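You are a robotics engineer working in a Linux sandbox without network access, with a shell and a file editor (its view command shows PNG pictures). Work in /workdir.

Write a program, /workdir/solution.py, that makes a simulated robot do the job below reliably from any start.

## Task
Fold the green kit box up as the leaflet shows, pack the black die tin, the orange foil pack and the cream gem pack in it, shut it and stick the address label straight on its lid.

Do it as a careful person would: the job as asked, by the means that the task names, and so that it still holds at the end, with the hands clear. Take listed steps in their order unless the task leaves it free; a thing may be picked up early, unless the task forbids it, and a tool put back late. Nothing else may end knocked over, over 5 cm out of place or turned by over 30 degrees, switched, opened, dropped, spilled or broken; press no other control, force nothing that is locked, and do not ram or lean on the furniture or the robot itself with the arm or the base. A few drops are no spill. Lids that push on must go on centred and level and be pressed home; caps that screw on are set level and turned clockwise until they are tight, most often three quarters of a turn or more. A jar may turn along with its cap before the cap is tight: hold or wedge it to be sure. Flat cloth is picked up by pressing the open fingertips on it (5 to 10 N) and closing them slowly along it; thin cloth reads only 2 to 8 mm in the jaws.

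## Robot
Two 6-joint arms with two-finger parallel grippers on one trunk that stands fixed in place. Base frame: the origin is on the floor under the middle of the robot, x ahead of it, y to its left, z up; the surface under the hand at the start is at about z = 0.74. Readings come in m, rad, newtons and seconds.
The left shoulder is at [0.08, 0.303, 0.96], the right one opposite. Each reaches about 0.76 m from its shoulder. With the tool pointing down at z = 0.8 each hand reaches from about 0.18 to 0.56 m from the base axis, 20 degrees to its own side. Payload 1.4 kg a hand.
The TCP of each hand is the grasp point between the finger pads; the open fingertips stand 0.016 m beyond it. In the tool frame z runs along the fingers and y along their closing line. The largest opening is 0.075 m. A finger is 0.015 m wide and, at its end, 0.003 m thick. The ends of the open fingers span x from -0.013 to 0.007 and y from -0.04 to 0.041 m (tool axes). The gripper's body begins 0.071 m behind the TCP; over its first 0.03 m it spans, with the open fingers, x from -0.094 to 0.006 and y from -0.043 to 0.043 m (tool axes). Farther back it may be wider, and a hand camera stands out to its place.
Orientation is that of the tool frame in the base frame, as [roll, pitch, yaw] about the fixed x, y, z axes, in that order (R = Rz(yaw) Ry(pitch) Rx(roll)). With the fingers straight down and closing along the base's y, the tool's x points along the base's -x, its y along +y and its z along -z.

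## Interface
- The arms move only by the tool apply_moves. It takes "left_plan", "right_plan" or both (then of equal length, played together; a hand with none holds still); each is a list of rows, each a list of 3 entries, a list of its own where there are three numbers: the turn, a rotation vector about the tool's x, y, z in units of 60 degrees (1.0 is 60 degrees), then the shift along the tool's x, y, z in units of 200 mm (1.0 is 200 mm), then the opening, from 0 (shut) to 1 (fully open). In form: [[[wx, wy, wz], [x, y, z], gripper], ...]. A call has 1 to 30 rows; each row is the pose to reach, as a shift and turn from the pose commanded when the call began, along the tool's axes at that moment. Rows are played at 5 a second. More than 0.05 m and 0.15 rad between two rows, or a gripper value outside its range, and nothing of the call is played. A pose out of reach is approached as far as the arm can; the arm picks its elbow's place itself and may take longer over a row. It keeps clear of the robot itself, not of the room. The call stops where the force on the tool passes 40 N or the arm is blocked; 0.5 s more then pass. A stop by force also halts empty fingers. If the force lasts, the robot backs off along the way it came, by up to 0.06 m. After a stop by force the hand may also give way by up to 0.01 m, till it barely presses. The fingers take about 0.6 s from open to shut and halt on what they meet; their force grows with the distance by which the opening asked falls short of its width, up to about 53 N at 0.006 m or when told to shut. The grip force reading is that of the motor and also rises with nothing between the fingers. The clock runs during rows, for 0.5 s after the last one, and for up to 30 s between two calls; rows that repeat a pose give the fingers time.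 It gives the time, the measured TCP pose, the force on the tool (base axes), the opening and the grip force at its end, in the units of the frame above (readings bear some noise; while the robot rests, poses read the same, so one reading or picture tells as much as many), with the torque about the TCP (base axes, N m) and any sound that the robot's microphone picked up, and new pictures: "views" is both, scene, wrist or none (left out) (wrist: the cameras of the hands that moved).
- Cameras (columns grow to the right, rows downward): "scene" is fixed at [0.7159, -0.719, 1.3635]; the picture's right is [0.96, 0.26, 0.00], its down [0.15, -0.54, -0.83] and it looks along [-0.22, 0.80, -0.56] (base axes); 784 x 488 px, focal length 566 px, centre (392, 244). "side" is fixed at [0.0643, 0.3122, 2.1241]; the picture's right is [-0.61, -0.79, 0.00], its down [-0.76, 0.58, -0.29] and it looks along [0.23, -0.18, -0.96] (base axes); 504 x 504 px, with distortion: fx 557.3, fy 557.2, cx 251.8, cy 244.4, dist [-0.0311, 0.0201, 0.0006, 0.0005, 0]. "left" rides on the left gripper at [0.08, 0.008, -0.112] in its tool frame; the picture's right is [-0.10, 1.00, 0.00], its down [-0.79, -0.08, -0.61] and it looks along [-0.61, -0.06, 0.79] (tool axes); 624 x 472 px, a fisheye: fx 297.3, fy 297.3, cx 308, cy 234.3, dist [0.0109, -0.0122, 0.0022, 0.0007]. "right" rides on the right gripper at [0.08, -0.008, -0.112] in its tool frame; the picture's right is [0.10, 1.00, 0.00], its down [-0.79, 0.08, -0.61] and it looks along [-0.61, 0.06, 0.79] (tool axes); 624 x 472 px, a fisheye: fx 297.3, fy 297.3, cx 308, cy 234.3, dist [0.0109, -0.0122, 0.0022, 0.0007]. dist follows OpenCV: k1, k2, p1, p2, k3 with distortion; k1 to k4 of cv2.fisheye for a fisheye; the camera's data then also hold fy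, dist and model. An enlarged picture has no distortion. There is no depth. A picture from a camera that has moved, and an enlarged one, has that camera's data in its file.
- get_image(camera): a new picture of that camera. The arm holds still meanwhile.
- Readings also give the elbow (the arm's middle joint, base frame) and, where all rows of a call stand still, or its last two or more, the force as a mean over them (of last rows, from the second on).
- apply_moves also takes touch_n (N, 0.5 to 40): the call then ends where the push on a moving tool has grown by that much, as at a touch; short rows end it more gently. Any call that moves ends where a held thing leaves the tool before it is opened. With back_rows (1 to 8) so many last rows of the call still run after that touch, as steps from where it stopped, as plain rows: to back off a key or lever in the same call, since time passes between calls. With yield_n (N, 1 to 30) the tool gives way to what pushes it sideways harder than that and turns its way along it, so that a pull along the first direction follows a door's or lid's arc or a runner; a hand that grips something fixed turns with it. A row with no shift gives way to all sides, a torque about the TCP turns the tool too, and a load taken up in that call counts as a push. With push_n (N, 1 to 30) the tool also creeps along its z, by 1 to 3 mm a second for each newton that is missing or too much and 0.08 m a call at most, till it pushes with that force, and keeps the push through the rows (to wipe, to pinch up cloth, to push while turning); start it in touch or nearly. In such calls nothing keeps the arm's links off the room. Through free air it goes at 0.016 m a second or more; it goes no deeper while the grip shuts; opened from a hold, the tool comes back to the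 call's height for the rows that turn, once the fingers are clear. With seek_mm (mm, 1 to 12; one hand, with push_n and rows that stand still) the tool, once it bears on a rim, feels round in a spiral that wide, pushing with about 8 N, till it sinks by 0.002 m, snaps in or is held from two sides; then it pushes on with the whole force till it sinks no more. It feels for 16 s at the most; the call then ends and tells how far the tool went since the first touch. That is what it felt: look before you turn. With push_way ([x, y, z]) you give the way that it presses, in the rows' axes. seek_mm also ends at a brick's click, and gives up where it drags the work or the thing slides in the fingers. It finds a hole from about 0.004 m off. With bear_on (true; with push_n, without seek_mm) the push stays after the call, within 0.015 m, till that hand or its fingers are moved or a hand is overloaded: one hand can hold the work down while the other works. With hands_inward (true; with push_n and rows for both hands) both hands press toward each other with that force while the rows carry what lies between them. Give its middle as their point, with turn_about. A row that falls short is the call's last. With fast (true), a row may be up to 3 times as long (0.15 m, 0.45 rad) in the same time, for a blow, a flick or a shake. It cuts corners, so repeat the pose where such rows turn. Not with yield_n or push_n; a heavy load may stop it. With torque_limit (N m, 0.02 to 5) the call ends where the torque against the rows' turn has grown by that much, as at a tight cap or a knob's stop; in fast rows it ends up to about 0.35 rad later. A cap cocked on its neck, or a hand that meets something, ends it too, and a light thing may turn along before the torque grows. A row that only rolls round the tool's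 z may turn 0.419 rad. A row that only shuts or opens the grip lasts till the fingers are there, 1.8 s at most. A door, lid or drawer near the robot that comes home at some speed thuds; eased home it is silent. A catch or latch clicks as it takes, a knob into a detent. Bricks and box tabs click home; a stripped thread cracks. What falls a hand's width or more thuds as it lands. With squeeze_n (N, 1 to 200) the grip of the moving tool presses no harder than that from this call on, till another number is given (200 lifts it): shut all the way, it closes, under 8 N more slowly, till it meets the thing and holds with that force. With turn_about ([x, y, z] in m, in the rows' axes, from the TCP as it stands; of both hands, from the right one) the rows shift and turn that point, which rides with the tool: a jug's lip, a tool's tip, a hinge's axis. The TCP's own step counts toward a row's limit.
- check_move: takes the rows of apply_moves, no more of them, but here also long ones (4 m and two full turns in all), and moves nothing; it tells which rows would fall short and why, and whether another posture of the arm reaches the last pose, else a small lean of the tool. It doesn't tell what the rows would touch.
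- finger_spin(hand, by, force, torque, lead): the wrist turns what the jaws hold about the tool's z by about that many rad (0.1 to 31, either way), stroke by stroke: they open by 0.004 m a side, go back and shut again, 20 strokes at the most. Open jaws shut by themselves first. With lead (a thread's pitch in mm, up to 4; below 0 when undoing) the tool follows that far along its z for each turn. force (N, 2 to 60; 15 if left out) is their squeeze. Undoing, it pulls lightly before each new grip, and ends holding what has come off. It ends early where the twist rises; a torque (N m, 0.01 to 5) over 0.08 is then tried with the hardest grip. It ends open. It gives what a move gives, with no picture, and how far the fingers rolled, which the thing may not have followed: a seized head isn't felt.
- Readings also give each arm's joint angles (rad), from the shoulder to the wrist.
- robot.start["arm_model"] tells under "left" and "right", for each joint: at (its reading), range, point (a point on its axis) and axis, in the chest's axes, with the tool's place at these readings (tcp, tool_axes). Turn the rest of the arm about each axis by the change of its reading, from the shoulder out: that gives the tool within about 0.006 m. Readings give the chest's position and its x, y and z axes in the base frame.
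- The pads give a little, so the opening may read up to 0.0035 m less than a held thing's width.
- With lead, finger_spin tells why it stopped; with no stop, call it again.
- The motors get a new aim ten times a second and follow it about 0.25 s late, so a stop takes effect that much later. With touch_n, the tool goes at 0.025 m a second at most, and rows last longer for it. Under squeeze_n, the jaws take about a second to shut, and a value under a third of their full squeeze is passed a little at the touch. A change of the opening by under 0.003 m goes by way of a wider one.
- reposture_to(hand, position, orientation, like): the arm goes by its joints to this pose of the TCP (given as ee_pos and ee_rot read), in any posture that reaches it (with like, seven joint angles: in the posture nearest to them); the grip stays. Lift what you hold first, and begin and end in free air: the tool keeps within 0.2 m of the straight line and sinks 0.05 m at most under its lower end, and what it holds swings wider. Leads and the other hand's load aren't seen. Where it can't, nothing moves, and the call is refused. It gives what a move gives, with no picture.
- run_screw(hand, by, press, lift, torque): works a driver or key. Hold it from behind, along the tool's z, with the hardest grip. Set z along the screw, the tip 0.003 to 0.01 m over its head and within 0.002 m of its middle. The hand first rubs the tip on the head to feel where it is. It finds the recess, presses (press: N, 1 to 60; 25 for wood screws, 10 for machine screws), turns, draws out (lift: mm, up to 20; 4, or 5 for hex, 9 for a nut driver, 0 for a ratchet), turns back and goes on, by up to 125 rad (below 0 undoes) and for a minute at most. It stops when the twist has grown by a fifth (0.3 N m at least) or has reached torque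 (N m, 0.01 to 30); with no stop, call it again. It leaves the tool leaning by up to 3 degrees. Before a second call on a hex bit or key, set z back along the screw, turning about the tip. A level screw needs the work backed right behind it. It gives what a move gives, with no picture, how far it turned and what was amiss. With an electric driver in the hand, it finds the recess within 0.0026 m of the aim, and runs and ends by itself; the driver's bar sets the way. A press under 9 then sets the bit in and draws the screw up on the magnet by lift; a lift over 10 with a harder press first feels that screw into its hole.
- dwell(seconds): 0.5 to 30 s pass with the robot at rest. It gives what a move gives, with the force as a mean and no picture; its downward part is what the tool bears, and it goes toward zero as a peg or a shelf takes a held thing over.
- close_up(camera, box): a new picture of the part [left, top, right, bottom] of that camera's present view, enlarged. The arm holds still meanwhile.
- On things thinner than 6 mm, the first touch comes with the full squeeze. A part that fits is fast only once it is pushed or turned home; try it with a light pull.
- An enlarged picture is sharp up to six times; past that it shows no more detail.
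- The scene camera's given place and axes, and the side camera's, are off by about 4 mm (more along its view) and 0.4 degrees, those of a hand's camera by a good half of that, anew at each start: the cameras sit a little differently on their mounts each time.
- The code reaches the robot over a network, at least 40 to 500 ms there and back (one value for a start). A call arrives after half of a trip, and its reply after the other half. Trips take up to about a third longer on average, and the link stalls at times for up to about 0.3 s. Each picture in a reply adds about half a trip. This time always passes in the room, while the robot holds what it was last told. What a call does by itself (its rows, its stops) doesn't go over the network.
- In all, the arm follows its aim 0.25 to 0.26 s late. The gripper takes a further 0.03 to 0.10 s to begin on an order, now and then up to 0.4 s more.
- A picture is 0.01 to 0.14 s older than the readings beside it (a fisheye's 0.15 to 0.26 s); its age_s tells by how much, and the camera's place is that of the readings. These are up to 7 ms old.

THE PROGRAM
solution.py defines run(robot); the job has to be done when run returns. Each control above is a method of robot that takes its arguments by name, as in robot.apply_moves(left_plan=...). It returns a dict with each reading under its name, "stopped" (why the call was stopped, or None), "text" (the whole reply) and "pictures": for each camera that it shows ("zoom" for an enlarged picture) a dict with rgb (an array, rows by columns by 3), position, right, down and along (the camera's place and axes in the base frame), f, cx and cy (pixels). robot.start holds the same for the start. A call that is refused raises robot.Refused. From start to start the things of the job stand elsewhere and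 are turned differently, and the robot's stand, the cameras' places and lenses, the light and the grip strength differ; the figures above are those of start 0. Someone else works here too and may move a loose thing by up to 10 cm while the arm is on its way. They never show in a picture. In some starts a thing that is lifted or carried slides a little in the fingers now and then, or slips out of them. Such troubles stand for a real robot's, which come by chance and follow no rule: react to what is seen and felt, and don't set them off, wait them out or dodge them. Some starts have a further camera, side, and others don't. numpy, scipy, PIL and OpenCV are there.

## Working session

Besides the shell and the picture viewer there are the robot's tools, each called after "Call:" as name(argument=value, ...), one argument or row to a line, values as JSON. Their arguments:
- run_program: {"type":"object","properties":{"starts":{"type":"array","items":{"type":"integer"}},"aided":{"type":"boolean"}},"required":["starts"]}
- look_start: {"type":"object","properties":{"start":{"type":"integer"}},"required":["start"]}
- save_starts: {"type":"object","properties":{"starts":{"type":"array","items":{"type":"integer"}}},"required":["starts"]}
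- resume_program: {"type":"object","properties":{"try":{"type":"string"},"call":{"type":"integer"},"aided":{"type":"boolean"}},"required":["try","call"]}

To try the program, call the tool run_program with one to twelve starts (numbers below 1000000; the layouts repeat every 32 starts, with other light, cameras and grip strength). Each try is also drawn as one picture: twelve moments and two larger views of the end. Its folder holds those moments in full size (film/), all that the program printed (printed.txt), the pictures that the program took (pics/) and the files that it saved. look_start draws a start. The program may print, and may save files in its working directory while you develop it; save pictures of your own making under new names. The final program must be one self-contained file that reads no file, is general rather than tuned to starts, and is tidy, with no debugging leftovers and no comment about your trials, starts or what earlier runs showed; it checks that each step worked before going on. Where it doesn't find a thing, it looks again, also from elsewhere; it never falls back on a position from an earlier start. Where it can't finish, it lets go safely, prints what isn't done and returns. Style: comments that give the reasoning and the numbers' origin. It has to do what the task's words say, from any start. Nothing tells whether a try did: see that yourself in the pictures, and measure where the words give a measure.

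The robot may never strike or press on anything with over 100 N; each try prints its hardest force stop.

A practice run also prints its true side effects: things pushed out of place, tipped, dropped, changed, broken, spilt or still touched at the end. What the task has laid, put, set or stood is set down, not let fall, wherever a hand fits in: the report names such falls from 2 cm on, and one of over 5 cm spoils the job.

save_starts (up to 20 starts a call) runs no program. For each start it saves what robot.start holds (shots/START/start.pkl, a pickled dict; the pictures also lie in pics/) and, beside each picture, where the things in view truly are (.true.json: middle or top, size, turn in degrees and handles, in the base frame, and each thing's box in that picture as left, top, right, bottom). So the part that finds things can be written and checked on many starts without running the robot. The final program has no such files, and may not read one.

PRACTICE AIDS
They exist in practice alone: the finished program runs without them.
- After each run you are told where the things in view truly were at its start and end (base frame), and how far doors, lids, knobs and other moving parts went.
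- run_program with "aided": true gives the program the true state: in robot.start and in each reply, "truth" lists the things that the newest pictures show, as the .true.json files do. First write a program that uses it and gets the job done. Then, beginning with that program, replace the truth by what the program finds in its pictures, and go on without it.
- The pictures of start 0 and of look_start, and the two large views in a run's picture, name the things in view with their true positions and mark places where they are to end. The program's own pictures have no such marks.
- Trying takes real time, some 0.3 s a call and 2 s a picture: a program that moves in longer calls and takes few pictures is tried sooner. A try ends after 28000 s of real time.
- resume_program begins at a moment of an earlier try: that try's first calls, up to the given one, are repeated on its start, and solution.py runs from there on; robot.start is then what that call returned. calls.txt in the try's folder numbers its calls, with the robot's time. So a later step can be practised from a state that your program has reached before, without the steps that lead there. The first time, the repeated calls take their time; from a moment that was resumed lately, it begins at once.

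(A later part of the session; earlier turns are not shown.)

```bash
cd /workdir; cat src/3_see.py src/4_job.py src/9_run.py
```

```text
# ---------------------------------------------------------------------------- seeing

def tints(colours):
    """Green over red and green over blue, as logarithms: light and shade cancel in them."""
    red, green, blue = np.moveaxis(np.log(colours + 6), -1, 0)
    return green - red, green - blue


def is_card(colours):
    # The card has both tints over 0.3, the teal board under 0.15, the table one below 0.
    return np.minimum(*tints(colours)) > 0.18


class View:
    """A picture, with its camera's true pose as far as that is known."""

    def __init__(self, picture, rig, arm):
        self.lens, self.arm = picture, arm
        self.prepare()
        axes = rotation(rotation_vector(np.array([picture[k] for k in ('right', 'down', 'along')]).T))
        self.given = pose(axes, np.array(picture['position']) * 1000 - Z * TABLE)
        if arm:
            self.posture = arm.posture(arm.reading)
            self.mount = inverse(arm.reading) @ self.given
            self.camera = self.placed(arm.errors)
        else:
            self.camera = self.given @ rig.scene_error
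        self.doubt = np.repeat([0.15, 0.7], 3)  # what is left after the arms are measured
        self.balls = [np.concatenate(part) for part in zip(*(a.balls() for a in rig.arms))]

    def prepare(self):
        # Opening wipes out the thin bright lines of print and cut edges and leaves steps alone.
        self.image = cv2.morphologyEx(np.ascontiguousarray(self.lens['rgb']), cv2.MORPH_OPEN,
                                      np.ones((3, 3), np.uint8)).astype(np.float32)

    def placed(self, errors):
        return self.arm.bent(self.posture, errors) @ self.mount @ twist(errors[MOUNT])

    @property
    def eye(self):
        return self.camera[:3, 3]

    def pixels(self, points):
        x, y, z = np.moveaxis(carry(inverse(self.camera), points), -1, 0)
        if self.lens.get('model') == 'fisheye':
            radius = np.maximum(np.hypot(x, y), 1e-6)
            angle = np.arctan2(radius, z)
            scale = angle * np.polyval(np.r_[self.lens['dist'][::-1], 1], angle ** 2) / radius
        else:
            scale = 1 / np.maximum(z, 1e-3)
            if self.lens.get('dist') is not None:
                k1, k2, _, _, k3 = self.lens['dist']  # the skew terms come to under a pixel
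                scale = scale * np.polyval([k3, k2, k1, 1], np.minimum((x * x + y * y) * scale ** 2, 2))
        return (x * scale * self.lens['f'] + self.lens['cx'],
                y * scale * self.lens.get('fy', self.lens['f']) + self.lens['cy'])

    def colours(self, points):
        """The colours at a two-dimensional array of points."""
        column, row = (part.astype(np.float32) for part in self.pixels(points))
        return cv2.remap(self.image, column, row, cv2.INTER_LINEAR, borderMode=cv2.BORDER_REPLICATE)

    def sees(self, points):
        """Which points lie in the picture with no part of the robot before them."""
        column, row = self.pixels(points)
        height, width = self.image.shape[:2]
        rays, distance = unit(points - self.eye), norm(points - self.eye)
        # A fisheye's corners are black from 62 degrees off its axis.
        free = ((column > 3) & (column < width - 4) & (row > 3) & (row < height - 4)
                & (rays @ self.camera[:3, 2] > cos(60)))
        for centre, radius in zip(self.balls[0] - self.eye, self.balls[1]):
            if norm(centre) > radius + 25:  # leaves out the camera's own housing
                along = np.clip(rays @ centre, 0, distance)
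                free &= centre @ centre - along * (2 * (rays @ centre) - along) > radius ** 2
        return free


class Sheet:
    """A thing made of flat panels joined by creases, where it stands and how it is folded.

    Each panel is given as its parent, a point on its crease, the way from the crease out
    over the panel, and its outline, all as they lie when the sheet is flat. A pack is a sheet
    of one thick panel.
    """

    def __init__(self, panels, thickness, has_colour):
        self.panels, self.thickness, self.has_colour = panels, thickness, has_colour
        self.names = list(panels)
        self.place, self.angles = np.eye(4), dict.fromkeys(self.names[1:], 0.)
        self.outlines = [np.array(panel[3], float) for panel in panels.values()]
        self.corner = np.vstack(self.outlines).min(0) - 2
        size = (np.vstack(self.outlines).max(0) + 3 - self.corner).astype(int)
        self.owner = np.full(size[::-1], -1, np.int32)  # the panel at each mm of the flat sheet
        self.moves = np.eye(len(panels), dtype=bool)  # which panels ride on which crease
        rim = []
        for i, (outline, (parent, *_)) in enumerate(zip(self.outlines, panels.values())):
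            cv2.fillPoly(self.owner, [np.round(outline - self.corner).astype(np.int32)], i)
            if parent:
                self.moves[:, i] |= self.moves[:, self.names.index(parent)]
            way = np.sign(cv2.contourArea(outline.astype(np.float32), True))
            for a, b in zip(outline, np.roll(outline, -1, 0)):
                along, count = unit(b - a), int(norm(b - a) / 5)
                rim += [(i, *(a + (b - a) * (k + 0.5) / count), way * along[1], -way * along[0])
                        for k in range(count)]
        self.rim = np.array(rim)  # a point every 5 mm: its panel, its place and its way outward

    def folded(self, angles):
        """For each panel, the pose that takes its flat points to where these angles put them."""
        frames = {}
        for name, (parent, crease, out, _) in self.panels.items():
            turn = np.array([out[1], -out[0], 0, 0, 0, 0.]) * angles.get(name, 0)
            hinge = np.r_[crease, self.thickness / 2]
            frames[name] = frames.get(parent, np.eye(4)) @ twist(turn, hinge)
        return frames

    def frames(self):
        return self.place @ np.array(list(self.folded(self.angles).values()))

    def cast(self, frames, eye, points):
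        """For the ray through each point: the first panel met, or -1, and how far off that is."""
        rays = unit(points - eye)
        first, nearest = np.full(len(rays), -1), np.full(len(rays), 1e6)
        for i, frame in enumerate(frames):
            start, ways = carry(inverse(frame), eye), rays @ frame[:3, :3]
            far = (self.thickness / 2 - start[2]) / np.where(abs(ways[:, 2]) > 1e-6, ways[:, 2], 1e-6)
            cells = np.clip(start[:2] + ways[:, :2] * far[:, None] - self.corner + 0.5,
                            0, np.array(self.owner.shape[::-1]) - 1).astype(int)
            met = (self.owner[cells[:, 1], cells[:, 0]] == i) & (far > 0) & (far < nearest)
            first[met], nearest[met] = i, far[met]
        return first, nearest

    def edges(self, view, cover=None):
        """The points of the panels' rims that should show as edges in a view.

        Gives each one's panel, its place, the way across it as the camera sees it, the size
        of a pixel there, and whether more of the sheet lies beyond it.
        """
        frames = self.frames()
        panel = self.rim[:, 0].astype(int)
        axes = frames[panel, :3]
        flat = np.c_[self.rim[:, 1:3], np.full(len(panel), self.thickness / 2), np.ones(len(panel))]
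        middle = np.einsum('nij,nj->ni', axes, flat)
        out, up = np.einsum('nij,nj->ni', axes[:, :, :2], self.rim[:, 3:]), axes[:, :, 2]
        distance = norm(middle - view.eye)
        across = unit(np.cross(np.cross(up, out), middle - view.eye))
        across *= np.sign((across * out).sum(1))[:, None]
        # Of a thick rim's two edges the outer one bounds what is seen.
        points = middle + up * (np.sign((across * up).sum(1)) * self.thickness / 2)[:, None]
        pixel = distance / view.lens['f']
        aside = across * 3 * pixel[:, None]
        met, far = self.cast(frames, view.eye, np.vstack([middle - out, middle - aside, points + aside]))
        (_, inside, outside), (before, _, beyond) = met.reshape(3, -1), far.reshape(3, -1)
        # Between two panels an edge shows only if they face different ways or stand apart.
        normals = frames[:, :3, 2]
        behind = view.eye + unit(points + aside - view.eye) * beyond[:, None] - middle
        shows = ((outside < 0) | ((normals[inside] * normals[outside]).sum(1) < cos(35))
                 | (abs((behind * up).sum(1)) > 8))
        shows &= (inside >= 0) & (before > distance - 6) & view.sees(points)
        if cover:
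            shows &= cover.cast(cover.frames(), view.eye, points)[1] > distance - 6
        return [part[shows] for part in (panel, points, across, pixel, outside >= 0)]

    def match(self, view, reach, cover=None):
        """Search up to reach pixels across each edge; give the edges with how far off each is."""
        panel, points, across, pixel, inner = self.edges(view, cover)
        if not len(panel):
            return panel, points, across, pixel, np.zeros(0)
        offsets = np.arange(-reach - 3, reach + 4)
        colours = view.colours(points[:, None] + (across * pixel[:, None])[:, None] * offsets[:, None])
        own = self.has_colour(colours)
        slope = norm(colours[:, 2:] - colours[:, :-2])
        before, peak, after = slope[:, 1:-3], slope[:, 2:-2], slope[:, 3:-1]
        contrast = peak / (norm(colours[:, 3:-3]) + 20)
        fits = (own[:, :-6] & (own[:, 6:] == inner[:, None])
                & (peak >= before) & (peak > after) & (contrast > 0.07))
        worth = fits * np.minimum(contrast, 0.5) * np.exp(-(offsets[3:-3] / reach) ** 2)
        best = (np.arange(len(panel)), worth.argmax(1))
        fraction = (before - after)[best] / np.minimum(2 * (before - 2 * peak + after)[best], -1e-6)
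        return panel, points, across, pixel, np.where(fits[best], best[1] - reach + fraction, np.nan)

    def fit(self, views, place_doubt, angle_doubts=None, reaches=(12, 8, 5, 3, 2), cover=None):
        """Move the sheet, its creases and the cameras till its edges lie on the pictures' edges.

        Each may go about as far as its doubt. Gives the share of the edges that were found,
        their number, and the doubts that remain as a covariance.
        """
        creases = list(angle_doubts or {})
        doubts = np.r_[place_doubt, [angle_doubts[c] for c in creases], *(v.doubt for v in views)]
        prior, moved = np.diag(1 / np.maximum(doubts, 1e-3) ** 2), np.zeros(len(doubts))
        for reach in reaches:
            frames, slopes, misses, expected = self.frames(), [], [], 0
            for k, view in enumerate(views):
                found = self.match(view, reach, cover)
                expected += len(found[0])
                panel, points, across, pixel, miss = (part[np.isfinite(found[4])] for part in found)

                def effect(centre):
                    turn = np.radians(np.cross(points - centre, across))
                    return np.c_[turn, across] / pixel[:, None]

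                slope = np.zeros((len(miss), len(doubts)))
                slope[:, :6] = effect(self.place[:3, 3])
                for j, name in enumerate(creases):
                    i, (_, crease, out, _) = self.names.index(name), self.panels[name]
                    turn = effect(carry(frames[i], np.r_[crease, self.thickness / 2]))[:, :3]
                    slope[:, 6 + j] = self.moves[i, panel] * (turn @ frames[i, :3, :2] @ (out[1], -out[0]))
                first = 6 + len(creases) + 6 * k
                slope[:, first:first + 6] = -effect(view.eye)
                slopes.append(slope)
                misses.append(miss)
            slope, miss, step = np.vstack(slopes), np.concatenate(misses), np.zeros(len(doubts))
            for scale in (1, 0.5, 0.3, 0.3):
                # Far-off matches count less and less. A point counts as good to 1.5 pixels,
                # since neighbours err together.
                weight = 1 / (1 + ((miss - slope @ step) / (scale * reach)) ** 2) ** 2 / 1.5 ** 2
                covariance = np.linalg.inv(slope.T * weight @ slope + prior)
                step = covariance @ (slope.T * weight @ miss - prior @ moved)
            moved += step
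            self.place = twist(step[:6], self.place[:3, 3]) @ self.place
            for name, change in zip(creases, step[6:]):
                self.angles[name] += change
            for view, change in zip(views, step[6 + len(creases):].reshape(-1, 6)):
                view.camera = twist(change, view.eye) @ view.camera
        count = int((abs(miss - slope @ step) < 1.5).sum())
        return count / max(expected, 1), count, covariance

    def search(self, views, radius, turns, cell):
        """Put the sheet where its silhouette best covers its colour, within a radius and turns.

        The pictures are laid on the plane that the sheet stands on, where a shift of the sheet
        is nearly a shift of its silhouette. Gives the match, 1 for a perfect one.
        """
        centre, start = self.place[:3, 3].copy(), self.place
        half = int(norm(np.vstack(self.outlines)).max() / cell) + 8
        steps = np.arange(-half - radius // cell, half + radius // cell + 1) * cell
        ground = grid(centre[0] + steps, centre[1] + steps, centre[2])
        maps = [(view.sees(ground) * (2. * self.has_colour(view.colours(ground)) - 1)).astype(np.float32)
                for view in views]
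        best = (-np.inf, start)
        for turn in turns:
            self.place, score = twist(np.r_[Z * turn, 0, 0, 0], centre) @ start, 0
            for view, evidence in zip(views, maps):
                shape = np.zeros((2 * half + 1,) * 2, np.uint8)
                for frame, outline in zip(self.frames(), self.outlines):
                    corners = carry(frame, [(*p, z) for p in outline for z in (0, self.thickness)])
                    height = view.eye[2] - centre[2]
                    stretch = height / np.maximum(view.eye[2] - corners[:, 2:], height / 3)
                    cells = ((view.eye + (corners - view.eye) * stretch - centre) / cell + half)[:, 1::-1]
                    cv2.fillConvexPoly(shape, cv2.convexHull(np.round(cells).astype(np.int32)), 1)
                ring = cv2.dilate(shape, np.ones((9, 9), np.uint8)) - shape
                pattern = shape / (2. * shape.sum()) - ring / (2. * ring.sum())
                score = score + cv2.matchTemplate(evidence, pattern.astype(np.float32), cv2.TM_CCORR)
            _, top, _, (column, row) = cv2.minMaxLoc(score)
            if top > best[0]:
                best = (top, pose(place=(steps[row + half], steps[column + half], 0)) @ self.place)
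        self.place = best[1]
        return best[0] / len(views)


def mirrored(half):
    return half + [(-x, y) for x, y in half[::-1]]


def slab(length, width, thickness, has_colour):
    outline = mirrored([(length / 2, -width / 2), (length / 2, width / 2)])
    return Sheet({'slab': (None, (0, 0), Y, outline)}, thickness, has_colour)


def sided(side, name):
    return ('right ' if side > 0 else 'left ') + name


def kit_box():
    """The blank, measured from enlarged pictures of it. Its card is 3 mm thick."""
    panels = {
        'floor': (None, (0, 0), Y, mirrored([(98.4, -61.5), (98.4, 61.5)])),
        'front wall': ('floor', (0, -61.5), -Y, mirrored(
            [(0.1, -120.4), (7.4, -123.5), (10.5, -130.9), (95, -130.9), (95, -61.5)])),
        'back wall': ('floor', (0, 61.5), Y, mirrored([(95, 61.5), (95, 128.5), (88, 130.5)])),
        'lid': ('back wall', (0, 130.5), Y, mirrored([(86.8, 130.5), (86.8, 250.2)])),
        'flap': ('lid', (0, 250.2), Y, mirrored(
            [(82.1, 250.2), (82.2, 292.1), (78.6, 302.5), (71.4, 308.8), (62.7, 312)]))}
    right = {
        'front ear': ('front wall', 95, [(95, -128.9), (127.9, -126.6), (152.6, -112.9),
                                         (152.5, -69), (149, -65), (95, -65)]),
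        'back ear': ('back wall', 95, [(95, 65), (149, 65), (152.4, 69), (152.3, 112.1),
                                       (127.3, 125.7), (95, 128.5)]),
        'outer wall': ('floor', 98.4, [(98.4, -61.5), (105, -63.2), (167.4, -62.8),
                                       (167.4, 62.6), (105, 62.8), (98.4, 61.5)]),
        'wall top': ('outer wall', 167.4, [(167.4, -59), (174.1, -58.6), (174.1, 58.4), (167.4, 58.8)]),
        'inner wall': ('wall top', 174.1, [
            (174.1, -58.6), (241.2, -55.7), (241.2, -42), (245, -41), (245, -23), (241.2, -22),
            (241.2, 22), (245, 23), (245, 41), (241.2, 42), (241.2, 55.7), (174.1, 58.4)]),
        'wing': ('lid', 86.8, [(86.8, 130.5), (99.7, 135.8), (110.9, 141.4), (123.5, 152),
                               (135.9, 167), (146.8, 183.7), (146.8, 221.8), (86.8, 243)])}
    for side in (1, -1):
        for name, (parent, crease, outline) in right.items():
            panels[sided(side, name)] = (parent if parent in panels else sided(side, parent),
                                         (side * crease, 0), side * X, [(side * x, y) for x, y in outline])
    return Sheet(panels, 3, is_card)


# ---------------------------------------------------------------------------- the job

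# A crease keeps about 0.6 of what it is bent beyond 10 degrees, so a panel that is to stand
# upright is folded over to 150 or so. It resists with about 1.8 N mm for each mm of its length.
CREASE = 1.8
NEAR = -Y  # toward the robot, in the box's frame
WORK = flat_pose(400, 0, -90)  # about where the box is worked
HEART = np.array([0, 60, 0])  # the middle of the smallest circle round the blank
LYING = np.array([0, 0, 1, 1, 1, 0])  # the ways in which a thing on the table can move


def aim(frame, place, lean=(0, 0), camera=NEAR, width=0, point=TIP, force=(0, 0, 0)):
    """The goal that puts a point of the tool at a place in a frame.

    The fingers point down, but the wrist leans toward the frame's x and y by the two angles
    of lean. The hand's camera is on the given side, and the jaws close across that way.
    """
    camera, lean = unit(camera), np.r_[lean, 0]
    across = np.cross(Z, camera)
    turn = (frame[:3, :3] @ rotation(-camera * (lean @ across)) @ rotation(across * (lean @ camera))
            @ np.array([camera, -across, -Z]).T)
    return Goal(pose(turn, carry(frame, place) - turn @ point), width, frame[:3, :3] @ force, point)


def fingertip(camera, way, width, x=0):
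    """The end of that finger which lies on the given side."""
    return x, -np.sign(np.cross(Z, camera) @ way) * (width / 2 + 1), TIP[2]


def resistance(angle, span, lever):
    """The force that bends a crease of this length, at a lever; it is elastic up to 10 degrees."""
    return CREASE * span / lever * min(angle / 10, 1)


class Station:
    """The arms and the box, with the moves and looks that all steps use."""

    def __init__(self, robot):
        self.rig, self.box = Rig(robot), kit_box()
        self.left, self.right = self.rig.arms
        self.angles = self.box.angles

    def go(self, paths, **options):
        self.rig.go(paths, **options)

    def arm(self, side):
        return self.right if side > 0 else self.left

    def at(self, *arguments, **named):
        return aim(self.box.place, *arguments, **named)

    def panel(self, name, angles):
        """Where a panel lies in the box's frame at the given crease angles."""
        return self.box.folded(angles)[name]

    @staticmethod
    def over(goal, height=110):
        """The goal lifted clear of the walls and the feeder, which stand 75 mm high."""
        return goal.but(force=(0, 0, 0)).shifted(Z * max(0, height - carry(goal.tool, TIP)[2]))

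    def travel(self, arm, goal, height=110):
        return [self.over(arm.goal, height), self.over(goal, height), goal]

    def aside(self, arm, x=200, y=-20, z=130):
        """Out of the other hand's way, with the box in view."""
        return self.at((arm.side * x, y, z), (arm.side * 10, 0))

    def park(self, *arms, **place):
        self.go({arm: [self.over(arm.goal), self.aside(arm, **place)] for arm in arms}, rest=2)
        for arm in arms:
            self.rig.sync(arm)

    def pinch(self, arm, goal, gap=30, height=110, back=35):
        """Slide the open jaws over a panel and shut them on it."""
        wide = goal.but(width=gap)
        self.go({arm: self.travel(arm, wide.backed(back), height) + [wide]})
        self.go({arm: [goal.but(width=0)]}, squeeze_n=200)
        if not 1 < arm.width < 5:  # 3 mm card reads a little over 2
            raise Blocked(f'the {arm.name} jaws did not shut on card')

    def release(self, arm, gap=22, back=45):
        wide = arm.goal.but(width=gap, force=(0, 0, 0))
        self.go({arm: [wide, wide, wide.backed(back)]}, squeeze_n=200)

    def views(self):
        return [self.rig.view(camera) for camera in ('left', 'right', 'scene')]

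    def look(self, expected=None):
        """Fit the box to new pictures, with the given creases taken to have moved."""
        self.track(self.views(), expected or {})

    def track(self, views, expected):
        self.angles.update(expected)
        doubts = {name: 10 if name in expected else 3 for name, angle in self.angles.items()
                  if name in expected or abs(angle) > 5}
        return self.box.fit(views, LYING * (0, 0, 3, 8, 8, 0), doubts)


class Survey(Station):
    """Measuring the arms, mapping the table and bringing the blank to where it is worked."""

    # Looks at the blank, in WORK and mirrored for the left arm: the fingertips' place, the lean
    # and the camera's side. They span the postures that the folding uses.
    LOOKS = [((200, -60, 200), (10, 0), (0, -1)), ((130, -40, 130), (25, -10), (0, -1)),
             ((150, -20, 130), (50, 0), (0, -1)), ((200, 60, 140), (35, -35), (0, -1)),
             ((120, 0, 150), (20, -25), (0, -1)), ((150, 40, 190), (25, -20), (1, -1)),
             ((130, 30, 150), (50, -25), (1, 0)), ((130, -40, 150), (35, -10), (1, 0)),
             ((140, 0, 170), (8, 0), (1, 0)), ((180, -80, 170), (0, 10), (0, -1)),
             ((240, -20, 190), (10, -10), (-1, -2))]

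    def survey(self):
        for _ in range(3):
            views, scenes = [], []
            for k, ((x, y, z), (out, away), (side, ahead)) in enumerate(self.LOOKS):
                self.go({arm: [aim(WORK, (arm.side * x, y, z), (arm.side * out, away),
                                   (arm.side * side, ahead, 0))] for arm in self.rig.arms}, rest=3)
                for arm in self.rig.arms:
                    self.rig.sync(arm)
                views += [self.rig.view(arm.name) for arm in self.rig.arms]
                if k % 5 == 0:
                    scenes.append(self.rig.view('scene'))
            if self.calibrate(views, scenes):
                self.chart(views)
                return
        raise Unfinished('the blank was not seen well enough to measure the arms')

    def calibrate(self, views, scenes):
        """Find the blank, and the arms' errors that make all pictures of it agree."""
        box = self.box
        box.place = flat_pose(420, 0, 0)
        box.search(scenes + views[:6], 240, range(0, 360, 6), 6)
        for rough in (True, False):
            blank, sights = box.place, []
            for view in views:
                view.camera, view.doubt = view.placed(view.arm.errors), np.repeat([3, 15], 3)
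                if rough:  # an unmeasured hand may be 6 degrees off, too far for a fit of edges
                    box.search([view], 72, range(-9, 10, 3), 4)
                    view.camera, box.place = blank @ inverse(box.place) @ view.camera, blank
                share, count, covariance = box.fit([view], np.zeros(6), reaches=(20, 12, 8, 5, 3, 2, 2))
                if share > 0.6 and count > 80:
                    # The joints' friction leaves about 0.1 degree and 0.4 mm unexplained.
                    spread = covariance[6:, 6:] + np.diag(np.repeat([0.1, 0.4], 3) ** 2)
                    sights.append((view, np.linalg.inv(np.linalg.cholesky(spread))))
                box.place = blank
            if any(sum(view.arm is arm for view, _ in sights) < 7 for arm in self.rig.arms):
                return False
            misfit = self.adjust(sights, blank)
        for view in views:
            view.camera = view.placed(view.arm.errors)
        for view in scenes:
            view.doubt = np.repeat([0.5, 6], 3)
        self.rig.scene_error = max((box.fit([view], np.zeros(6))[1], k, inverse(view.given) @ view.camera)
                                   for k, view in enumerate(scenes))[2]
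        for arm in self.rig.arms:
            arm.goal = Goal(arm.truth(arm.command), arm.goal.width)
        return misfit < 2.5  # more means that the blank did not lie still

    def adjust(self, sights, blank):
        """Least squares for both arms' errors and the blank's place; gives the misfit left."""
        sizes = np.r_[ERROR_SIZES, ERROR_SIZES, 10, 30, 30]

        def unpack(x):
            x = x * sizes
            errors = dict(zip(self.rig.arms, x[:-3].reshape(2, -1)))
            return errors, twist(np.r_[0, 0, x[-3:], 0], blank[:3, 3])

        def misses(x):
            errors, moved = unpack(x)
            result = []
            for view, scale in sights:
                seen, told = moved @ view.camera, view.placed(errors[view.arm])
                result.append(scale @ np.r_[rotation_vector(seen[:3, :3] @ told[:3, :3].T),
                                            seen[:3, 3] - told[:3, 3]])
            return np.array(result)

        x, weights = np.zeros(len(sizes)), np.ones(len(sights))
        for stage in range(6):
            miss = misses(x)
            if stage < 3:
                slopes = np.stack([(misses(x + step) - miss) / 0.01 for step in np.eye(len(x)) * 0.01], -1)
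            if stage > 1:
                weights = 1 / (1 + (miss ** 2).mean(1) / 4)
            weighted = slopes * weights[:, None, None]
            x -= np.linalg.solve(np.einsum('vij,vik->jk', weighted, slopes) + np.eye(len(x)),
                                 np.einsum('vij,vi->j', weighted, miss) + x)
        errors, moved = unpack(x)
        for arm in self.rig.arms:
            arm.errors = errors[arm]
        self.box.place = moved @ blank
        return np.percentile(np.sqrt((misses(x) ** 2).mean(1)), 80)

class Job(Survey):
    def chart(self, views): pass
```

```bash
cd /workdir; cat dev/st.py
```

```text
from drv import *
NEAR=np.array([0,-1.]); X=np.array([1.,0])
def attitude(cam,lean):
    c=np.r_[unit(cam),0]; up=np.array([0,0,1.]); p=np.cross(up,c); l=np.r_[lean,0]
    return rv(-c*rad(l@p))@rv(p*rad(l@c))@np.array([c,np.cross(-up,c),-up]).T
def spot(B,p,lean=(0,0),cam=NEAR,width=0,point=(0,0,16),force=(0,0,0)):
    R=B[:3,:3]@attitude(cam,lean); at=np.array(point)/1000
    return Goal(pose(R,app(B,np.array(p)/1000)-R@at),width/75,B[:3,:3]@np.array(force,float),at)
def side(h): return 1 if h.name=='right' else -1
def other(rig,h): return rig.L if h is rig.R else rig.R
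def hand(rig,s): return rig.R if s>0 else rig.L
def aside(rig,h,x=200,y=-20,z=130): return spot(rig.B,(side(h)*x,y,z),(side(h)*10,0))
def rise(rig,h,z=110):
    g=h.goal or Goal(h.aim,h.grip); d=max(0,z/1000+0.74-app(g.T,TIP)[2])
    return g.but(force=(0,0,0)).shifted([0,0,d])
def travel(rig,h,g,z=110):
    """up, across, and to g"""
    d=max(0,z/1000+0.74-app(g.T,TIP)[2])
    return [rise(rig,h,z),g.shifted([0,0,d]),g]
def prise(rig,h,hinge,out,length,cam,top,pitch=0,squeeze=12,down=24,now=0,z=110,seek=False):
    B=rig.B; out=np.array(out,float); hinge=np.array(hinge,float); cam=np.array(cam,float)
    sg=-np.sign(attitude(cam,(0,0))[:2,1]@out); w0=min(75,length+7)
    def at(b,w,ask,dz=0,f=0,shift=0):
        return spot(B,np.r_[hinge+out*(length-w+shift),3+dz],out*(np.degrees(3/w)-b)+cam*pitch,cam,ask,(min(pitch,6),sg*(w/2+1),16),(0,0,-f))
    def mid(g): return g.but(at=g.at*[1,0,1])
    sh=-3 if seek else 3
    if seek:
        def edge(x,dz,f=0): return spot(B,np.r_[hinge+out*(length+x),dz],out*6,cam,75,(0,-sg*37.5,16),(0,0,-f))
        rig.go({h:travel(rig,h,edge(6,14),z)}); rig.go({h:[edge(6,0,2),edge(-3,0,2)]},step=0.005); rep(rig,h,'edge')
        rig.go({h:[mid(at(0,w0,w0,0,down/2,sh)),mid(at(0,w0,w0,0,down,sh))]})
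        hinge=hinge-out*2; sh=-1
    else:
        rig.go({h:travel(rig,h,at(0,w0,w0,14,shift=3),z)})
        rig.go({h:[at(0,w0,w0,0,shift=3),mid(at(0,w0,w0,0,down/2,3)),mid(at(0,w0,w0,0,down,3))]},step=0.007)
    rig.go({h:[mid(at(0,w0,length-8,0,down,sh))]},squeeze_n=squeeze); rep(rig,h,'squeezed'); w=length if rig.dry else h.width*1000
    rig.go({h:[at(b,w,length-8,0,down) for b in np.linspace(0,top,int(top/6)+2)]}); rep(rig,h,'rolled')
    rig.go({h:[at(top,w,75,0,5),at(top,w,75,10),at(top/2,w,75,70)]},squeeze_n=200)
def holder(rig,h,p,f=0,l=22,cam=NEAR): return spot(rig.B,p,(side(h)*l,0),cam,force=(0,0,-f))
def press(rig,h,p,f=25,z=110,l=22,cam=NEAR):
    rig.go({h:travel(rig,h,holder(rig,h,(*p,16),0,l,cam),z)})
    rig.go({h:[holder(rig,h,(*p,4),0,l,cam),holder(rig,h,(*p,3),f/2,l,cam),holder(rig,h,(*p,2),f,l,cam)]},step=0.006); rep(rig,h,'press')
def elastic(a): return np.minimum(a/10,1)
CREASE=1.8   # N mm per mm of crease
def name(s,n): return ('right ' if s>0 else 'left ')+n
def expect(rig,n,a):
    if rig.dry: rig.ang[n]=a
def fold(rig,h,hinge,out,length,span,cam,to,leans,z=110,r1=None,peek=False,preload=0,z0=1,wait=0,extra=0):
    B=rig.B; out=np.array(out,float); hinge=np.r_[hinge,1.5]; r1=r1 or length-15
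    def at(a,r,dz=0,push=1,fr=0):
        e=np.r_[out*cd(a),sd(a)]; t=np.r_[-out*sd(a),cd(a)]
        l=[np.interp(a,[x[0] for x in leans],[x[1][k] for x in leans]) for k in (0,1)]
        return spot(B,hinge+e*r-t*np.interp(a,[0,40,90],[0,4,8])+[0,0,dz],l,cam,force=t*push*CREASE*span*elastic(a)/r-e*fr)
    rig.go({h:travel(rig,h,at(0,length+8,15),z)})
    rig.go({h:[at(0,length+6,z0),at(0,length-8,z0,fr=preload)]},step=0.006); rep(rig,h,'under')
    arc=np.linspace(0,to,int(to/13)+1)[1:]; path=[at(a,np.interp(a,[10,55],[length-9,r1]),fr=np.interp(a,[25,50],[preload,0])) for a in arc]
    if extra: path.append(at(to,r1,push=1+extra*r1/(CREASE*span*elastic(to))))
    if peek:
        for part in np.array_split(np.arange(len(arc)),4): rig.go({h:[path[i] for i in part]}); rep(rig,h,round(arc[part[-1]])); look(rig,h.name,True)
    else: rig.go({h:path}); rep(rig,h,'folded')
    if wait: rig.robot.dwell(seconds=wait); rep(rig,h,'waited'); look(rig,h.name,True)
    rig.go({h:[at(a,r1,push=0) for a in np.linspace(to-15,65,4)]+[at(65,r1,55,0)]})
def prise_all(rig):
    for s in (1,-1):
        h=hand(rig,s); rig.busy=('inner wall','wall top','outer wall')
        prise(rig,h,(s*174.1,0),(s,0),67.1,NEAR,42); look(rig); expect(rig,name(s,'inner wall'),15); rig.busy=('back',)
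        prise(rig,h,(s*95,90),(s,0),57.4,NEAR,36,pitch=25,z=60); expect(rig,name(s,'back ear'),12); rig.busy=()
        rig.go({h:[rise(rig,h),aside(rig,h)]})
    look(rig)
def back_ears(rig):
    for s in (1,-1):
        h=hand(rig,s); o=other(rig,h); rig.busy=(name(s,'back ear'),)
        press(rig,o,(-s*42,28),l=20)
        fold(rig,h,(s*95,90),(s,0),57.4,63,NEAR,164,[(0,(s*42,0)),(60,(s*35,0)),(120,(s*25,0))])
        expect(rig,name(s,'back ear'),85); rig.busy=()
        rig.go({h:[rise(rig,h),aside(rig,h)],o:[rise(rig,o),aside(rig,o)]}); look(rig)
def front_wall(rig):
    h=rig.L; o=rig.R; rig.busy=('front',)
    for k in range(2):
        prise(rig,h,(-40,-61.5),NEAR,69.4,-X,36 if k else 24,pitch=10,squeeze=14,down=26,z=60 if k else 110)
    look(rig); press(rig,o,(55,30))
    fold(rig,h,(-40,-61.5),NEAR,69.4,190,-X,146,[(0,(-15,-5)),(60,(-20,-15)),(120,(-25,-15))],preload=4,z0=2,wait=6,extra=5)
    expect(rig,'front wall',90); rig.busy=()
    rig.go({h:[rise(rig,h)],o:[rise(rig,o),aside(rig,o)]}); look(rig)

from box import unfold
def yaw_of(B): return np.arctan2(B[1,0],B[0,0])
def wrap(a): return (a+np.pi)%(2*np.pi)-np.pi
def drag(rig,turn,shift,f=8):
    W=pose(rz(-np.pi/2),rig.B[:3,3]); sh=W[:3,:3].T@np.r_[shift,0]*1000
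    def at(h,t,z,down=0,pull=0):
        p=lambda t: rz(turn*(t-0.5))@[side(h)*115,0,0]+sh*t
        u=unit(p(t+0.01)-p(t))
        return spot(W,p(t)+[0,0,z],(side(h)*20,-10),force=u*pull-[0,0,down])
    rig.go({h:travel(rig,h,at(h,0,14),40) for h in rig.hands})
    rig.go({h:[at(h,0,3),at(h,0,2,f)] for h in rig.hands},step=0.006)
    rig.go({h:[at(h,t,2,f,0.6*f) for t in np.linspace(0,1,7)]+[at(h,1,3,f/3),at(h,1,25)] for h in rig.hands},step=0.015)
def place(rig,x,y):
    for k in range(12):
        e=wrap(-np.pi/2-yaw_of(rig.B)); d=np.array([x,y])-rig.B[:2,3]
        if abs(e)<rad(3) and np.abs(d).max()<0.008 or rig.dry and k: break
        drag(rig,np.clip(2*e,-1.1,1.1),1.9*d*min(1,0.05/np.linalg.norm(d))); look(rig)
    if rig.dry: rig.B=pose(rz(-np.pi/2),[x,y,0.74])
def pinch(rig,h,g,gap=30,squeeze=200,z=110,back=35):
    up=g.but(grip=gap/75); pre=up.shifted(-g.T[:3,2]*back/1000)
    rig.go({h:travel(rig,h,pre,z)+[up]})
    rig.go({h:[g.but(grip=0)]},squeeze_n=squeeze); rep(rig,h,'pinched')
def unpinch(rig,h,gap=22,back=45):
    g=h.goal.but(grip=gap/75,force=(0,0,0)); rig.go({h:[g,g,g.shifted(-g.T[:3,2]*back/1000)]},squeeze_n=200)
def front_ear(rig,s,to=153):
    h=hand(rig,s); o=other(rig,h); B=rig.B; rig.busy=('front wall',)
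    a0=rig.ang['front wall']; F=unfold({'front wall':a0})['front wall']
    rig.go({h:[rise(rig,h),aside(rig,h)]}); pinch(rig,o,spot(B,app(F,(-s*62,-61.5-42,1.5)),(-s*30,a0-90),-s*X))
    rig.busy=(name(s,'front ear'),)
    def at(a,push=1,v=42,r=43,off=0):
        e=np.array([s*cd(a),0,sd(a)]); t=np.array([-s*sd(a),0,cd(a)])
        off+=np.interp(a,[0,60,90,160],[20,14,5,8])
        return spot(B,app(F,(s*95,-61.5-v,1.5)+e*r-t*off),(s*np.interp(a,[0,90],[10,22]),a0-90),force=F[:3,:3]@t*push*CREASE*63/r*elastic(a))
    rig.go({h:travel(rig,h,at(0,off=8))})
    rig.go({h:[at(a) for a in np.linspace(0,to,13)]}); rep(rig,h,'ear'); look(rig,h.name,True)
    rig.go({h:[at(a,0) for a in np.linspace(to-15,70,4)]+[at(70,0,110)]})
    expect(rig,name(s,'front ear'),85); rig.busy=('front wall',); unpinch(rig,o); rig.busy=()
    rig.go({h:[rise(rig,h),aside(rig,h)],o:[rise(rig,o),aside(rig,o)]}); look(rig)
def raise_back(rig,h,to=88,half=46):
    o=other(rig,h); B=rig.B; rig.busy=('back ear',)
    def at(k,a,lean,u,v,down=3):
        F=unfold({'back wall':a})['back wall']
        return spot(B,app(F,(side(k)*95.5,61.5+v,1.5+u)),(0,-lean),force=(0,0,-down))
    def turn(k,a0,a1,lean,u,v):
        for a in np.linspace(a0,a1,8)[1:] if rig.dry else ():
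            expect(rig,'back wall',a); rig.go({k:[at(k,a,lean+a-a0,u,v)]})
        if not rig.dry: rig.go({k:[at(k,a,lean+a-a0,u,v) for a in np.linspace(a0,a1,8)[1:]]})
        rep(rig,k,'turned'); look(rig)
    pinch(rig,o,at(o,0,5,28,32,0)); turn(o,0,half,5,28,32); B=rig.B; a=rig.ang['back wall']
    pinch(rig,h,at(h,a,a-43,36,32,0),z=140); unpinch(rig,o,back=60)
    rig.go({o:[spot(B,(side(o)*140,-10,120),(side(o)*10,-35)),spot(B,(side(o)*220,-30,110),(side(o)*10,-20))]})
    turn(h,a,to,a-43,36,32)
    rig.go({h:[h.goal.but(force=(0,0,-9))]}); rep(rig,h,'held'); look(rig); rig.busy=()
def roll(rig,h,y=-12,peek=True,d0=13,N0=14):
    s=side(h); B=rig.B; sg=-s*np.sign(attitude(NEAR,(0,0))[0,1]); N=[name(s,n) for n in ('outer wall','wall top','inner wall')]; rig.busy=N
    def at(a,b,c,d,lean,w=0,f=0,off=2.7,dz=0,pitch=24,along=0,inward=0):
        F=unfold(dict(zip(N,(a,b,c))))[N[2]]; p=app(F,(s*(174.1+d),y,1.5-off))+[0,0,dz]
        if w is None: w=min(75,(99-s*p[0])/cd(lean))
        return spot(B,p,(s*lean,-pitch),NEAR,w,(min(6,pitch/3),sg*(w/2+1),16),F[:3,2]*f+F[:3,0]*s*along-[s*inward,0,0])
    c0=rig.ang[N[2]]
    def edge(a,b,c,over,f=0,dz=0,pitch=10):
        F=unfold(dict(zip(N,(a,b,c))))[N[2]]
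        return spot(B,app(F,(s*(241.2-over),y,0))+[0,0,dz],(s*32,-pitch),NEAR,0,(0,sg*4.5,4),F[:3,2]*f)
    rig.go({h:travel(rig,h,edge(0,0,c0,-10,dz=8))})
    rig.go({h:[edge(0,0,c0,-8),edge(0,0,c0,4)]},step=0.006); rep(rig,h,'under')
    parts=[[edge(4,2,c0+4,4,1),edge(12,3,c0+5,4,1.5),edge(24,3,c0+5,4,1.5,pitch=14),edge(36,3,c0+5,4,1.5,pitch=18)],[at(52,3,c0+5,52,32,f=2),at(65,3,c0+5,46,32,f=2),at(78,3,c0+5,36,30,f=2),at(90,4,c0+5,d0+8,30,f=3)],
      [at(90,12,22,d0,30,25,f=N0,along=-4)],[at(90,30,22,d0,30,25,f=N0,along=-2),at(90,50,22,d0,30,25,f=N0)],[at(90,70,22,d0,30,25,f=N0,inward=2),at(90,90,22,d0,30,None,f=N0,inward=6)],
      [at(90,90,24,26,22,None,f=8,inward=6),at(90,90,28,38,12,None,f=6,inward=5)],[at(90,90,50,42,0,None,f=5,inward=4),at(90,90,68,44,0,None,f=5,inward=4)]]
    for p in parts:
        rig.go({h:p}); rep(rig,h,'roll')
    look(rig,'side',True)
def squeeze(rig,h,y=-12):
    s=side(h); at=lambda z,w=0,f=0: spot(rig.B,(s*95,y,z),(0,-24),NEAR,w,force=(0,0,-f))
    rig.go({h:[at(28,16),at(26,0)]},squeeze_n=30); rep(rig,h,'shut'); look(rig,'side',True)
    rig.go({h:[at(24,0,4),at(22,0,8),at(19,0,8)]},squeeze_n=8); rep(rig,h,'eased'); look(rig,'side',True)
    for n in ('outer wall','wall top','inner wall'): expect(rig,name(s,n),90)
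def seat(rig,h,y=-8,forces=(12,22)):
    s=side(h); rig.busy=[name(s,n) for n in ('outer wall','wall top','inner wall')]
    at=lambda z,f=0: spot(rig.B,(s*90,y,z),(0,-8),s*X,0,force=(0,0,-f))
    rig.go({h:[rise(rig,h,95),at(95),at(79)]})
    for f in forces:
        rig.go({h:[at(73,f/4),at(72,f)]},step=0.004); rep(rig,h,'seat'); look(rig,'side',True)
    rig.go({h:[at(100)]}); look(rig)
def square_front(rig,h):
    s=side(h); at=lambda y,z,f=0: spot(rig.B,(s*75,y,z),(s*20,-15),s*X,0,force=(0,f,0))
    rig.busy=('front wall',); rig.go({h:[rise(rig,h,100),at(-82,100),at(-82,55)]})
    rig.go({h:[at(-68,55),at(-63,55,3)]},step=0.007); look(rig); rig.go({h:[at(-80,55),at(-80,100)]}); look(rig)
def hold_front(rig,h,f=10,x=55,v=42,lean=30):
    s=side(h); B=rig.B; rig.busy=('front wall',)
    def at(a,f=0): return spot(B,app(unfold({'front wall':a})['front wall'],(s*x,-61.5-v,1.5)),(s*lean,a-90),s*X,force=(0,0,-f))
    pinch(rig,h,at(rig.ang['front wall'])); expect(rig,'front wall',90); rig.go({h:[at(90,f/2),at(90,f)]}); rep(rig,h,'front held'); look(rig); rig.busy=()
def clear(rig):
    rig.go({h:[rise(rig,h),aside(rig,h)] for h in rig.hands}); look(rig)
GOODS={'black die tin':((95,52,16),(25,-15),0,0,16),'orange foil pack':((110,34,18),(18,37),0,-22,16),'cream gem pack':((44,60,16),(-50,-12),90,0,8)}
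def reachable(rig,h,gs):
    q=h.qc
    try:
        for g in gs: q=rig.command(h,g,q)[1]
    except RuntimeError: return False
    return (np.minimum(q-h.kin.lim[:,0],h.kin.lim[:,1]-q)>0.03).all()
import glob
TRUE5=sum([(lambda d: d if isinstance(d,list) else d['things'])(json.load(open(f))) for f in glob.glob('/workdir/shots/5/pics/*.true.json')],[])
def find_good(rig,n):
    r=rig.robot.get_image(camera='side'); t=[t for t in r['truth']+TRUE5 if t['name']==n][0]
    return pose(rz(rad(t['yaw'])),[*t['centre'][:2],t['foot_top_z'][0]])
def pack(rig,n):
    h=rig.L; (l,w,t),(x,y),turn,lean,pitch=GOODS[n]; G=find_good(rig,n)@pose(rz(rad(turn))); B=rig.B
    def grasp(G,z,width,roll=0): return spot(G,(-4,0,z),(-pitch,roll),-X,width,(6,0,16))
    for flip in (0,np.pi):
        F=G@pose(rz(flip))
        if reachable(rig,h,[grasp(F,60,75),grasp(F,8,75)]): break
    rig.go({h:travel(rig,h,grasp(F,40,min(75,w+22)))+[grasp(F,8,min(75,w+22))]}); rep(rig,h,'at')
    rig.go({h:[grasp(F,8,0)]},squeeze_n=20); rep(rig,h,'gripped')
    def there(z,dx=0,k=1,width=0):
        a=rad(lean*k); P=B@pose(rv([-a,0,0]),np.array([x+dx,y*k-(1-k)*10,3+z+abs(np.sin(a))*w/2])/1000)
        return grasp(P,8,width)
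    rig.go({h:[grasp(F,110,0),there(105,-230-x,0),there(100,0,0),there(55,0,0.5),there(12)]}); rep(rig,h,'over')
    rig.go({h:[there(2)]},step=0.005); rep(rig,h,'down')
    rig.go({h:[there(2,width=w+5)]},squeeze_n=200); rep(rig,h,'open')
    rig.go({h:[there(25,width=w+5),there(60,0,0.5,w+5),there(100,0,0,w+5),there(105,-230-x,0,w+5)]}); look(rig)
    if not rig.dry:
        P=inv(rig.B)@find_good(rig,n); print(n,P[:3,3]*1000,np.degrees(yaw_of(P)))
def wing(rig,s,to=154,peek=True):
    h=hand(rig,s); B=rig.B; n=name(s,'lid wing'); rig.busy=(n,); b0=rig.ang['back wall']; l0=rig.ang.get('lid',0)
    def at(a,r=48,off=3,push=1,give=1):
        K=[0,15,60,90,120,170]
        F=unfold({'back wall':b0+give*np.interp(a,K,[0,90-b0,90-b0,88-b0,84-b0,84-b0]),'lid':l0+give*np.interp(a,K,[0,4,3,0,-2,-4]),n:a})[n]
        return spot(B,app(F,(s*(86.8+r),130.5+62,-off)),(s*55,-np.interp(a,[20,90],[10,45])),s*X,0,force=F[:3,2]*push*4*elastic(a))
    rig.go({h:[rise(rig,h,130),spot(B,(s*185,-10,135),(s*40,0),s*X),at(0,95,18),at(0,50,18)]})
    arc=np.linspace(0,to,14)
    for part in np.array_split(arc,4 if peek else 1):
        rig.go({h:[at(a) for a in part]}); rep(rig,h,'wing %d'%part[-1]); look(rig,h.name,True)
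    rig.robot.dwell(seconds=3)
    rig.go({h:[at(a,push=0,give=0.3) for a in np.linspace(to-20,75,5)]+[at(75,off=50,push=0,give=0)]}); expect(rig,n,95); rig.busy=(); look(rig)
def wings(rig):
    for s in (-1,1):
        h=hand(rig,s); o=other(rig,h)
        rig.go({h:[rise(rig,h),aside(rig,h)]}); hold_front(rig,o,12,38,47,50); wing(rig,s); rig.busy=('front wall',); unpinch(rig,o); rig.busy=()
        rig.go({o:[rise(rig,o),aside(rig,o,y=-40)]}); look(rig)
def lidframe(b,l,f): return unfold({'back wall':b,'lid':l,'tuck flap':f})
def states(rig,h,names,rows,at,msg,more=None):
    if rig.dry:
        for x in rows: rig.ang.update(dict(zip(names,x))); rig.go({h:[at(*x)],**({more[0]:[more[1](*x)]} if more else {})})
    else:
        rig.go({h:[at(*x) for x in rows],**({more[0]:[more[1](*x) for x in rows]} if more else {})}); rep(rig,h,msg); look(rig,h.name,True)
def flap(rig,h,to=108):
    s=side(h); o=other(rig,h); B=rig.B; rig.busy=('lid',)
    def held(b,l,down=0): return spot(B,app(lidframe(b,l,0)['lid'],(-s*68,130.5+58,1.5)),(-s*70,90-b-l),-s*X,0,force=(0,0,-down))
    def at(f,off=3,push=1):
        F=lidframe(89,0,f)['tuck flap']; return spot(B,app(F,(s*15,250.2+48,-off)),(s*50,-np.interp(f,[0,60],[8,25])),s*X,0,force=F[:3,2]*push*6*elastic(f))
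    pinch(rig,o,held(rig.ang['back wall'],rig.ang['lid']),gap=44,z=140,back=95); rig.go({o:[held(89,0,6)]}); expect(rig,'back wall',89); look(rig,o.name,True)
    rig.busy=('lid','tuck flap')
    rig.go({h:[rise(rig,h,130),at(0,20).shifted(B[:3,:3]@[s*0.12,-0.06,0]),at(0,20).shifted(B[:3,:3]@[s*0.10,0,0]),at(0,20)]})
    for part in np.array_split(np.linspace(0,to,10),2): states(rig,h,['tuck flap'],[(f,) for f in part],at,'flap')
    rig.go({h:[at(f,push=0) for f in np.linspace(to-15,50,4)]+[at(50,25,0)]}); expect(rig,'tuck flap',58)
    rig.go({h:[h.goal.shifted(B[:3,:3]@[s*0.13,0,0]),aside(rig,h)]}); look(rig)
    unpinch(rig,o,gap=30,back=100); rig.busy=(); rig.go({o:[aside(rig,o)]}); look(rig)
def shut(rig,h,to=110):
    s=side(h); o=other(rig,h); B=rig.B; rig.busy=('tuck flap','lid'); N=['lid','tuck flap']; b=84.4; w=66; y0=26
    def top(l,f=0,n=20,up=0):
        a=180-b-l; z=70.1+(68.7-y0+5)*np.tan(rad(a))+1.5/cd(a); lean=np.degrees(np.arcsin((z-72)/w)); sg=-s*np.sign(attitude(NEAR,(0,0))[0,1])
        return spot(B,(-s*95,y0,72+up),(-s*lean,-8),NEAR,w,(2,sg*(w/2+1),16),(0,0,-n))
    def corner(l,f,n=0,off=3,r=16,x=30):
        F=lidframe(b,l,f)['tuck flap']; return spot(B,app(F,(s*x,250.2+r,-off)),(s*52,-15),s*X,0,force=F[:3,2]*n)
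    def face(l,f,n=0,off=3): return corner(l,f,n,off,46,-30)
    f=rig.ang['tuck flap']
    rig.go({h:travel(rig,h,corner(-2,f,0,20),240)})
    states(rig,h,N,[(-2,f,0)]+[(a,f,2.5) for a in (10,20,30,40,52,59)],corner,'lowered')
    rig.go({o:travel(rig,o,top(57,0,0,20),150)}); rig.go({o:[top(57,0,0,2),top(57,0,10),top(57)]},step=0.007); rep(rig,o,'on lid')
    rig.go({h:[corner(57,f,0,20),corner(57,f,0,12,46),face(57,f,0,12)]}); look(rig,h.name,True)
    hold=(o,lambda l,f,n: top(l))
    states(rig,h,N,[(57,f,0),(57,68,1),(57,80,2.5),(57,92,3.5),(58,to,5)],face,'push',hold); rep(rig,o)
    states(rig,h,N,[(63,to,5),(68,to,5),(72,to-3,4.5)],face,'push',hold); rep(rig,o)
    rig.go({h:[face(70,100,0,20),face(66,100,0,30).shifted([0,0,0.02]),aside(rig,h,200,-80,140)]}); look(rig,o.name,True)
    for part in ([(80,95),(88,90)],[(94,85),(98,85)]): states(rig,o,N,part,top,'down')
    rig.robot.dwell(seconds=5)
    rig.go({o:[top(96,0,0,5),top(96,0,0,70),aside(rig,o,z=160)]}); look(rig); rig.robot.dwell(seconds=20); look(rig)
def label_truth(rig,cam='side'):
    r=rig.robot.get_image(camera=cam)
    for t in r['truth']:
        if 'label' in t['name'] and 'feeder' not in t['name']: print('  label',{k:v for k,v in t.items() if k not in('name','box')})
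def label_pick(rig,lean=40):
    h=rig.R; t=[t for t in TRUE5 if t['name']=='address label'][0]; Lf=pose(rz(rad(t['yaw'])),t['centre'])
    at=lambda y,z,w: spot(Lf,(0,y,z),(0,-lean),-X,w)
    g=at(-33,-2,34)
    def see(n):
        rep(rig,h,n)
        if not rig.dry: rig.robot.get_image(camera='right'); snap(rig,'scene',app(h.pose,TIP),0.08); label_truth(rig)
    rig.go({h:travel(rig,h,g.shifted(-g.T[:3,2]*0.04),160)}); rig.go({h:[g]},step=0.01); see('in')
    rig.go({h:[at(-32,2,22),at(-30,6,10),at(-29,8,0)]}); see('shut')
    rig.go({h:[at(-17,30,0)]},step=0.006); see('half')
    rig.go({h:[at(-4,58,0),at(-4,90,0)]},step=0.006); see('off')
def label_lay(rig,lean=60,free=83):
    h=rig.R; o=rig.L; B=rig.B; phi=90-lean; Z=70.5; y=8
    at=lambda x,z,w=0: spot(B,(x,y,Z+z),(lean,0),NEAR,w)
    def see(n):
        rep(rig,h,n)
        if not rig.dry: rig.robot.get_image(camera='right'); rig.robot.get_image(camera='left'); snap(rig,'scene',app(B,[0,0.008,0.08]),0.09); label_truth(rig)
    a=phi+7; x0,z0=-45+free*cd(a),free*sd(a)
    rig.go({h:[rise(rig,h,190),at(x0+60,120),at(x0,z0+15)],o:[spot(B,(-120,0,190),(-25,0),-X)]}); see('over')
    rig.go({h:[at(x0,z0-1)]},step=0.005); see('touch')
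    rig.go({h:[at(15+(free-60)*cd(phi),(free-60)*sd(phi)+1)]},step=0.006); see('laid')
    rig.busy=('lid',)
    P=lambda x,z,f=0: spot(B,(x,y,Z+z),(-30,0),-X,0,force=(0,0,-f))
    rig.go({o:[P(-10,30),P(-10,6)]}); rig.go({o:[P(-10,0,3),P(-10,0,8)]},step=0.005); rep(rig,o,'press')
    g=h.goal; rig.go({h:[g.but(grip=12/75)]},hold=2); see('open')
    rig.go({h:[g.but(grip=12/75).shifted(B[:3,:3]@[0.03,0,0.004])]},step=0.006); see('out')
    rig.go({h:[h.goal.shifted([0,0,0.05]),aside(rig,h,z=160)]})
    rig.go({o:[P(-10,15),P(35,30),P(35,6)]}); rig.go({o:[P(35,0,3),P(35,0,8)]},step=0.005)
    rig.go({o:[P(35,15),spot(B,(-120,0,190),(-25,0),-X)]}); see('done'); look(rig)
```

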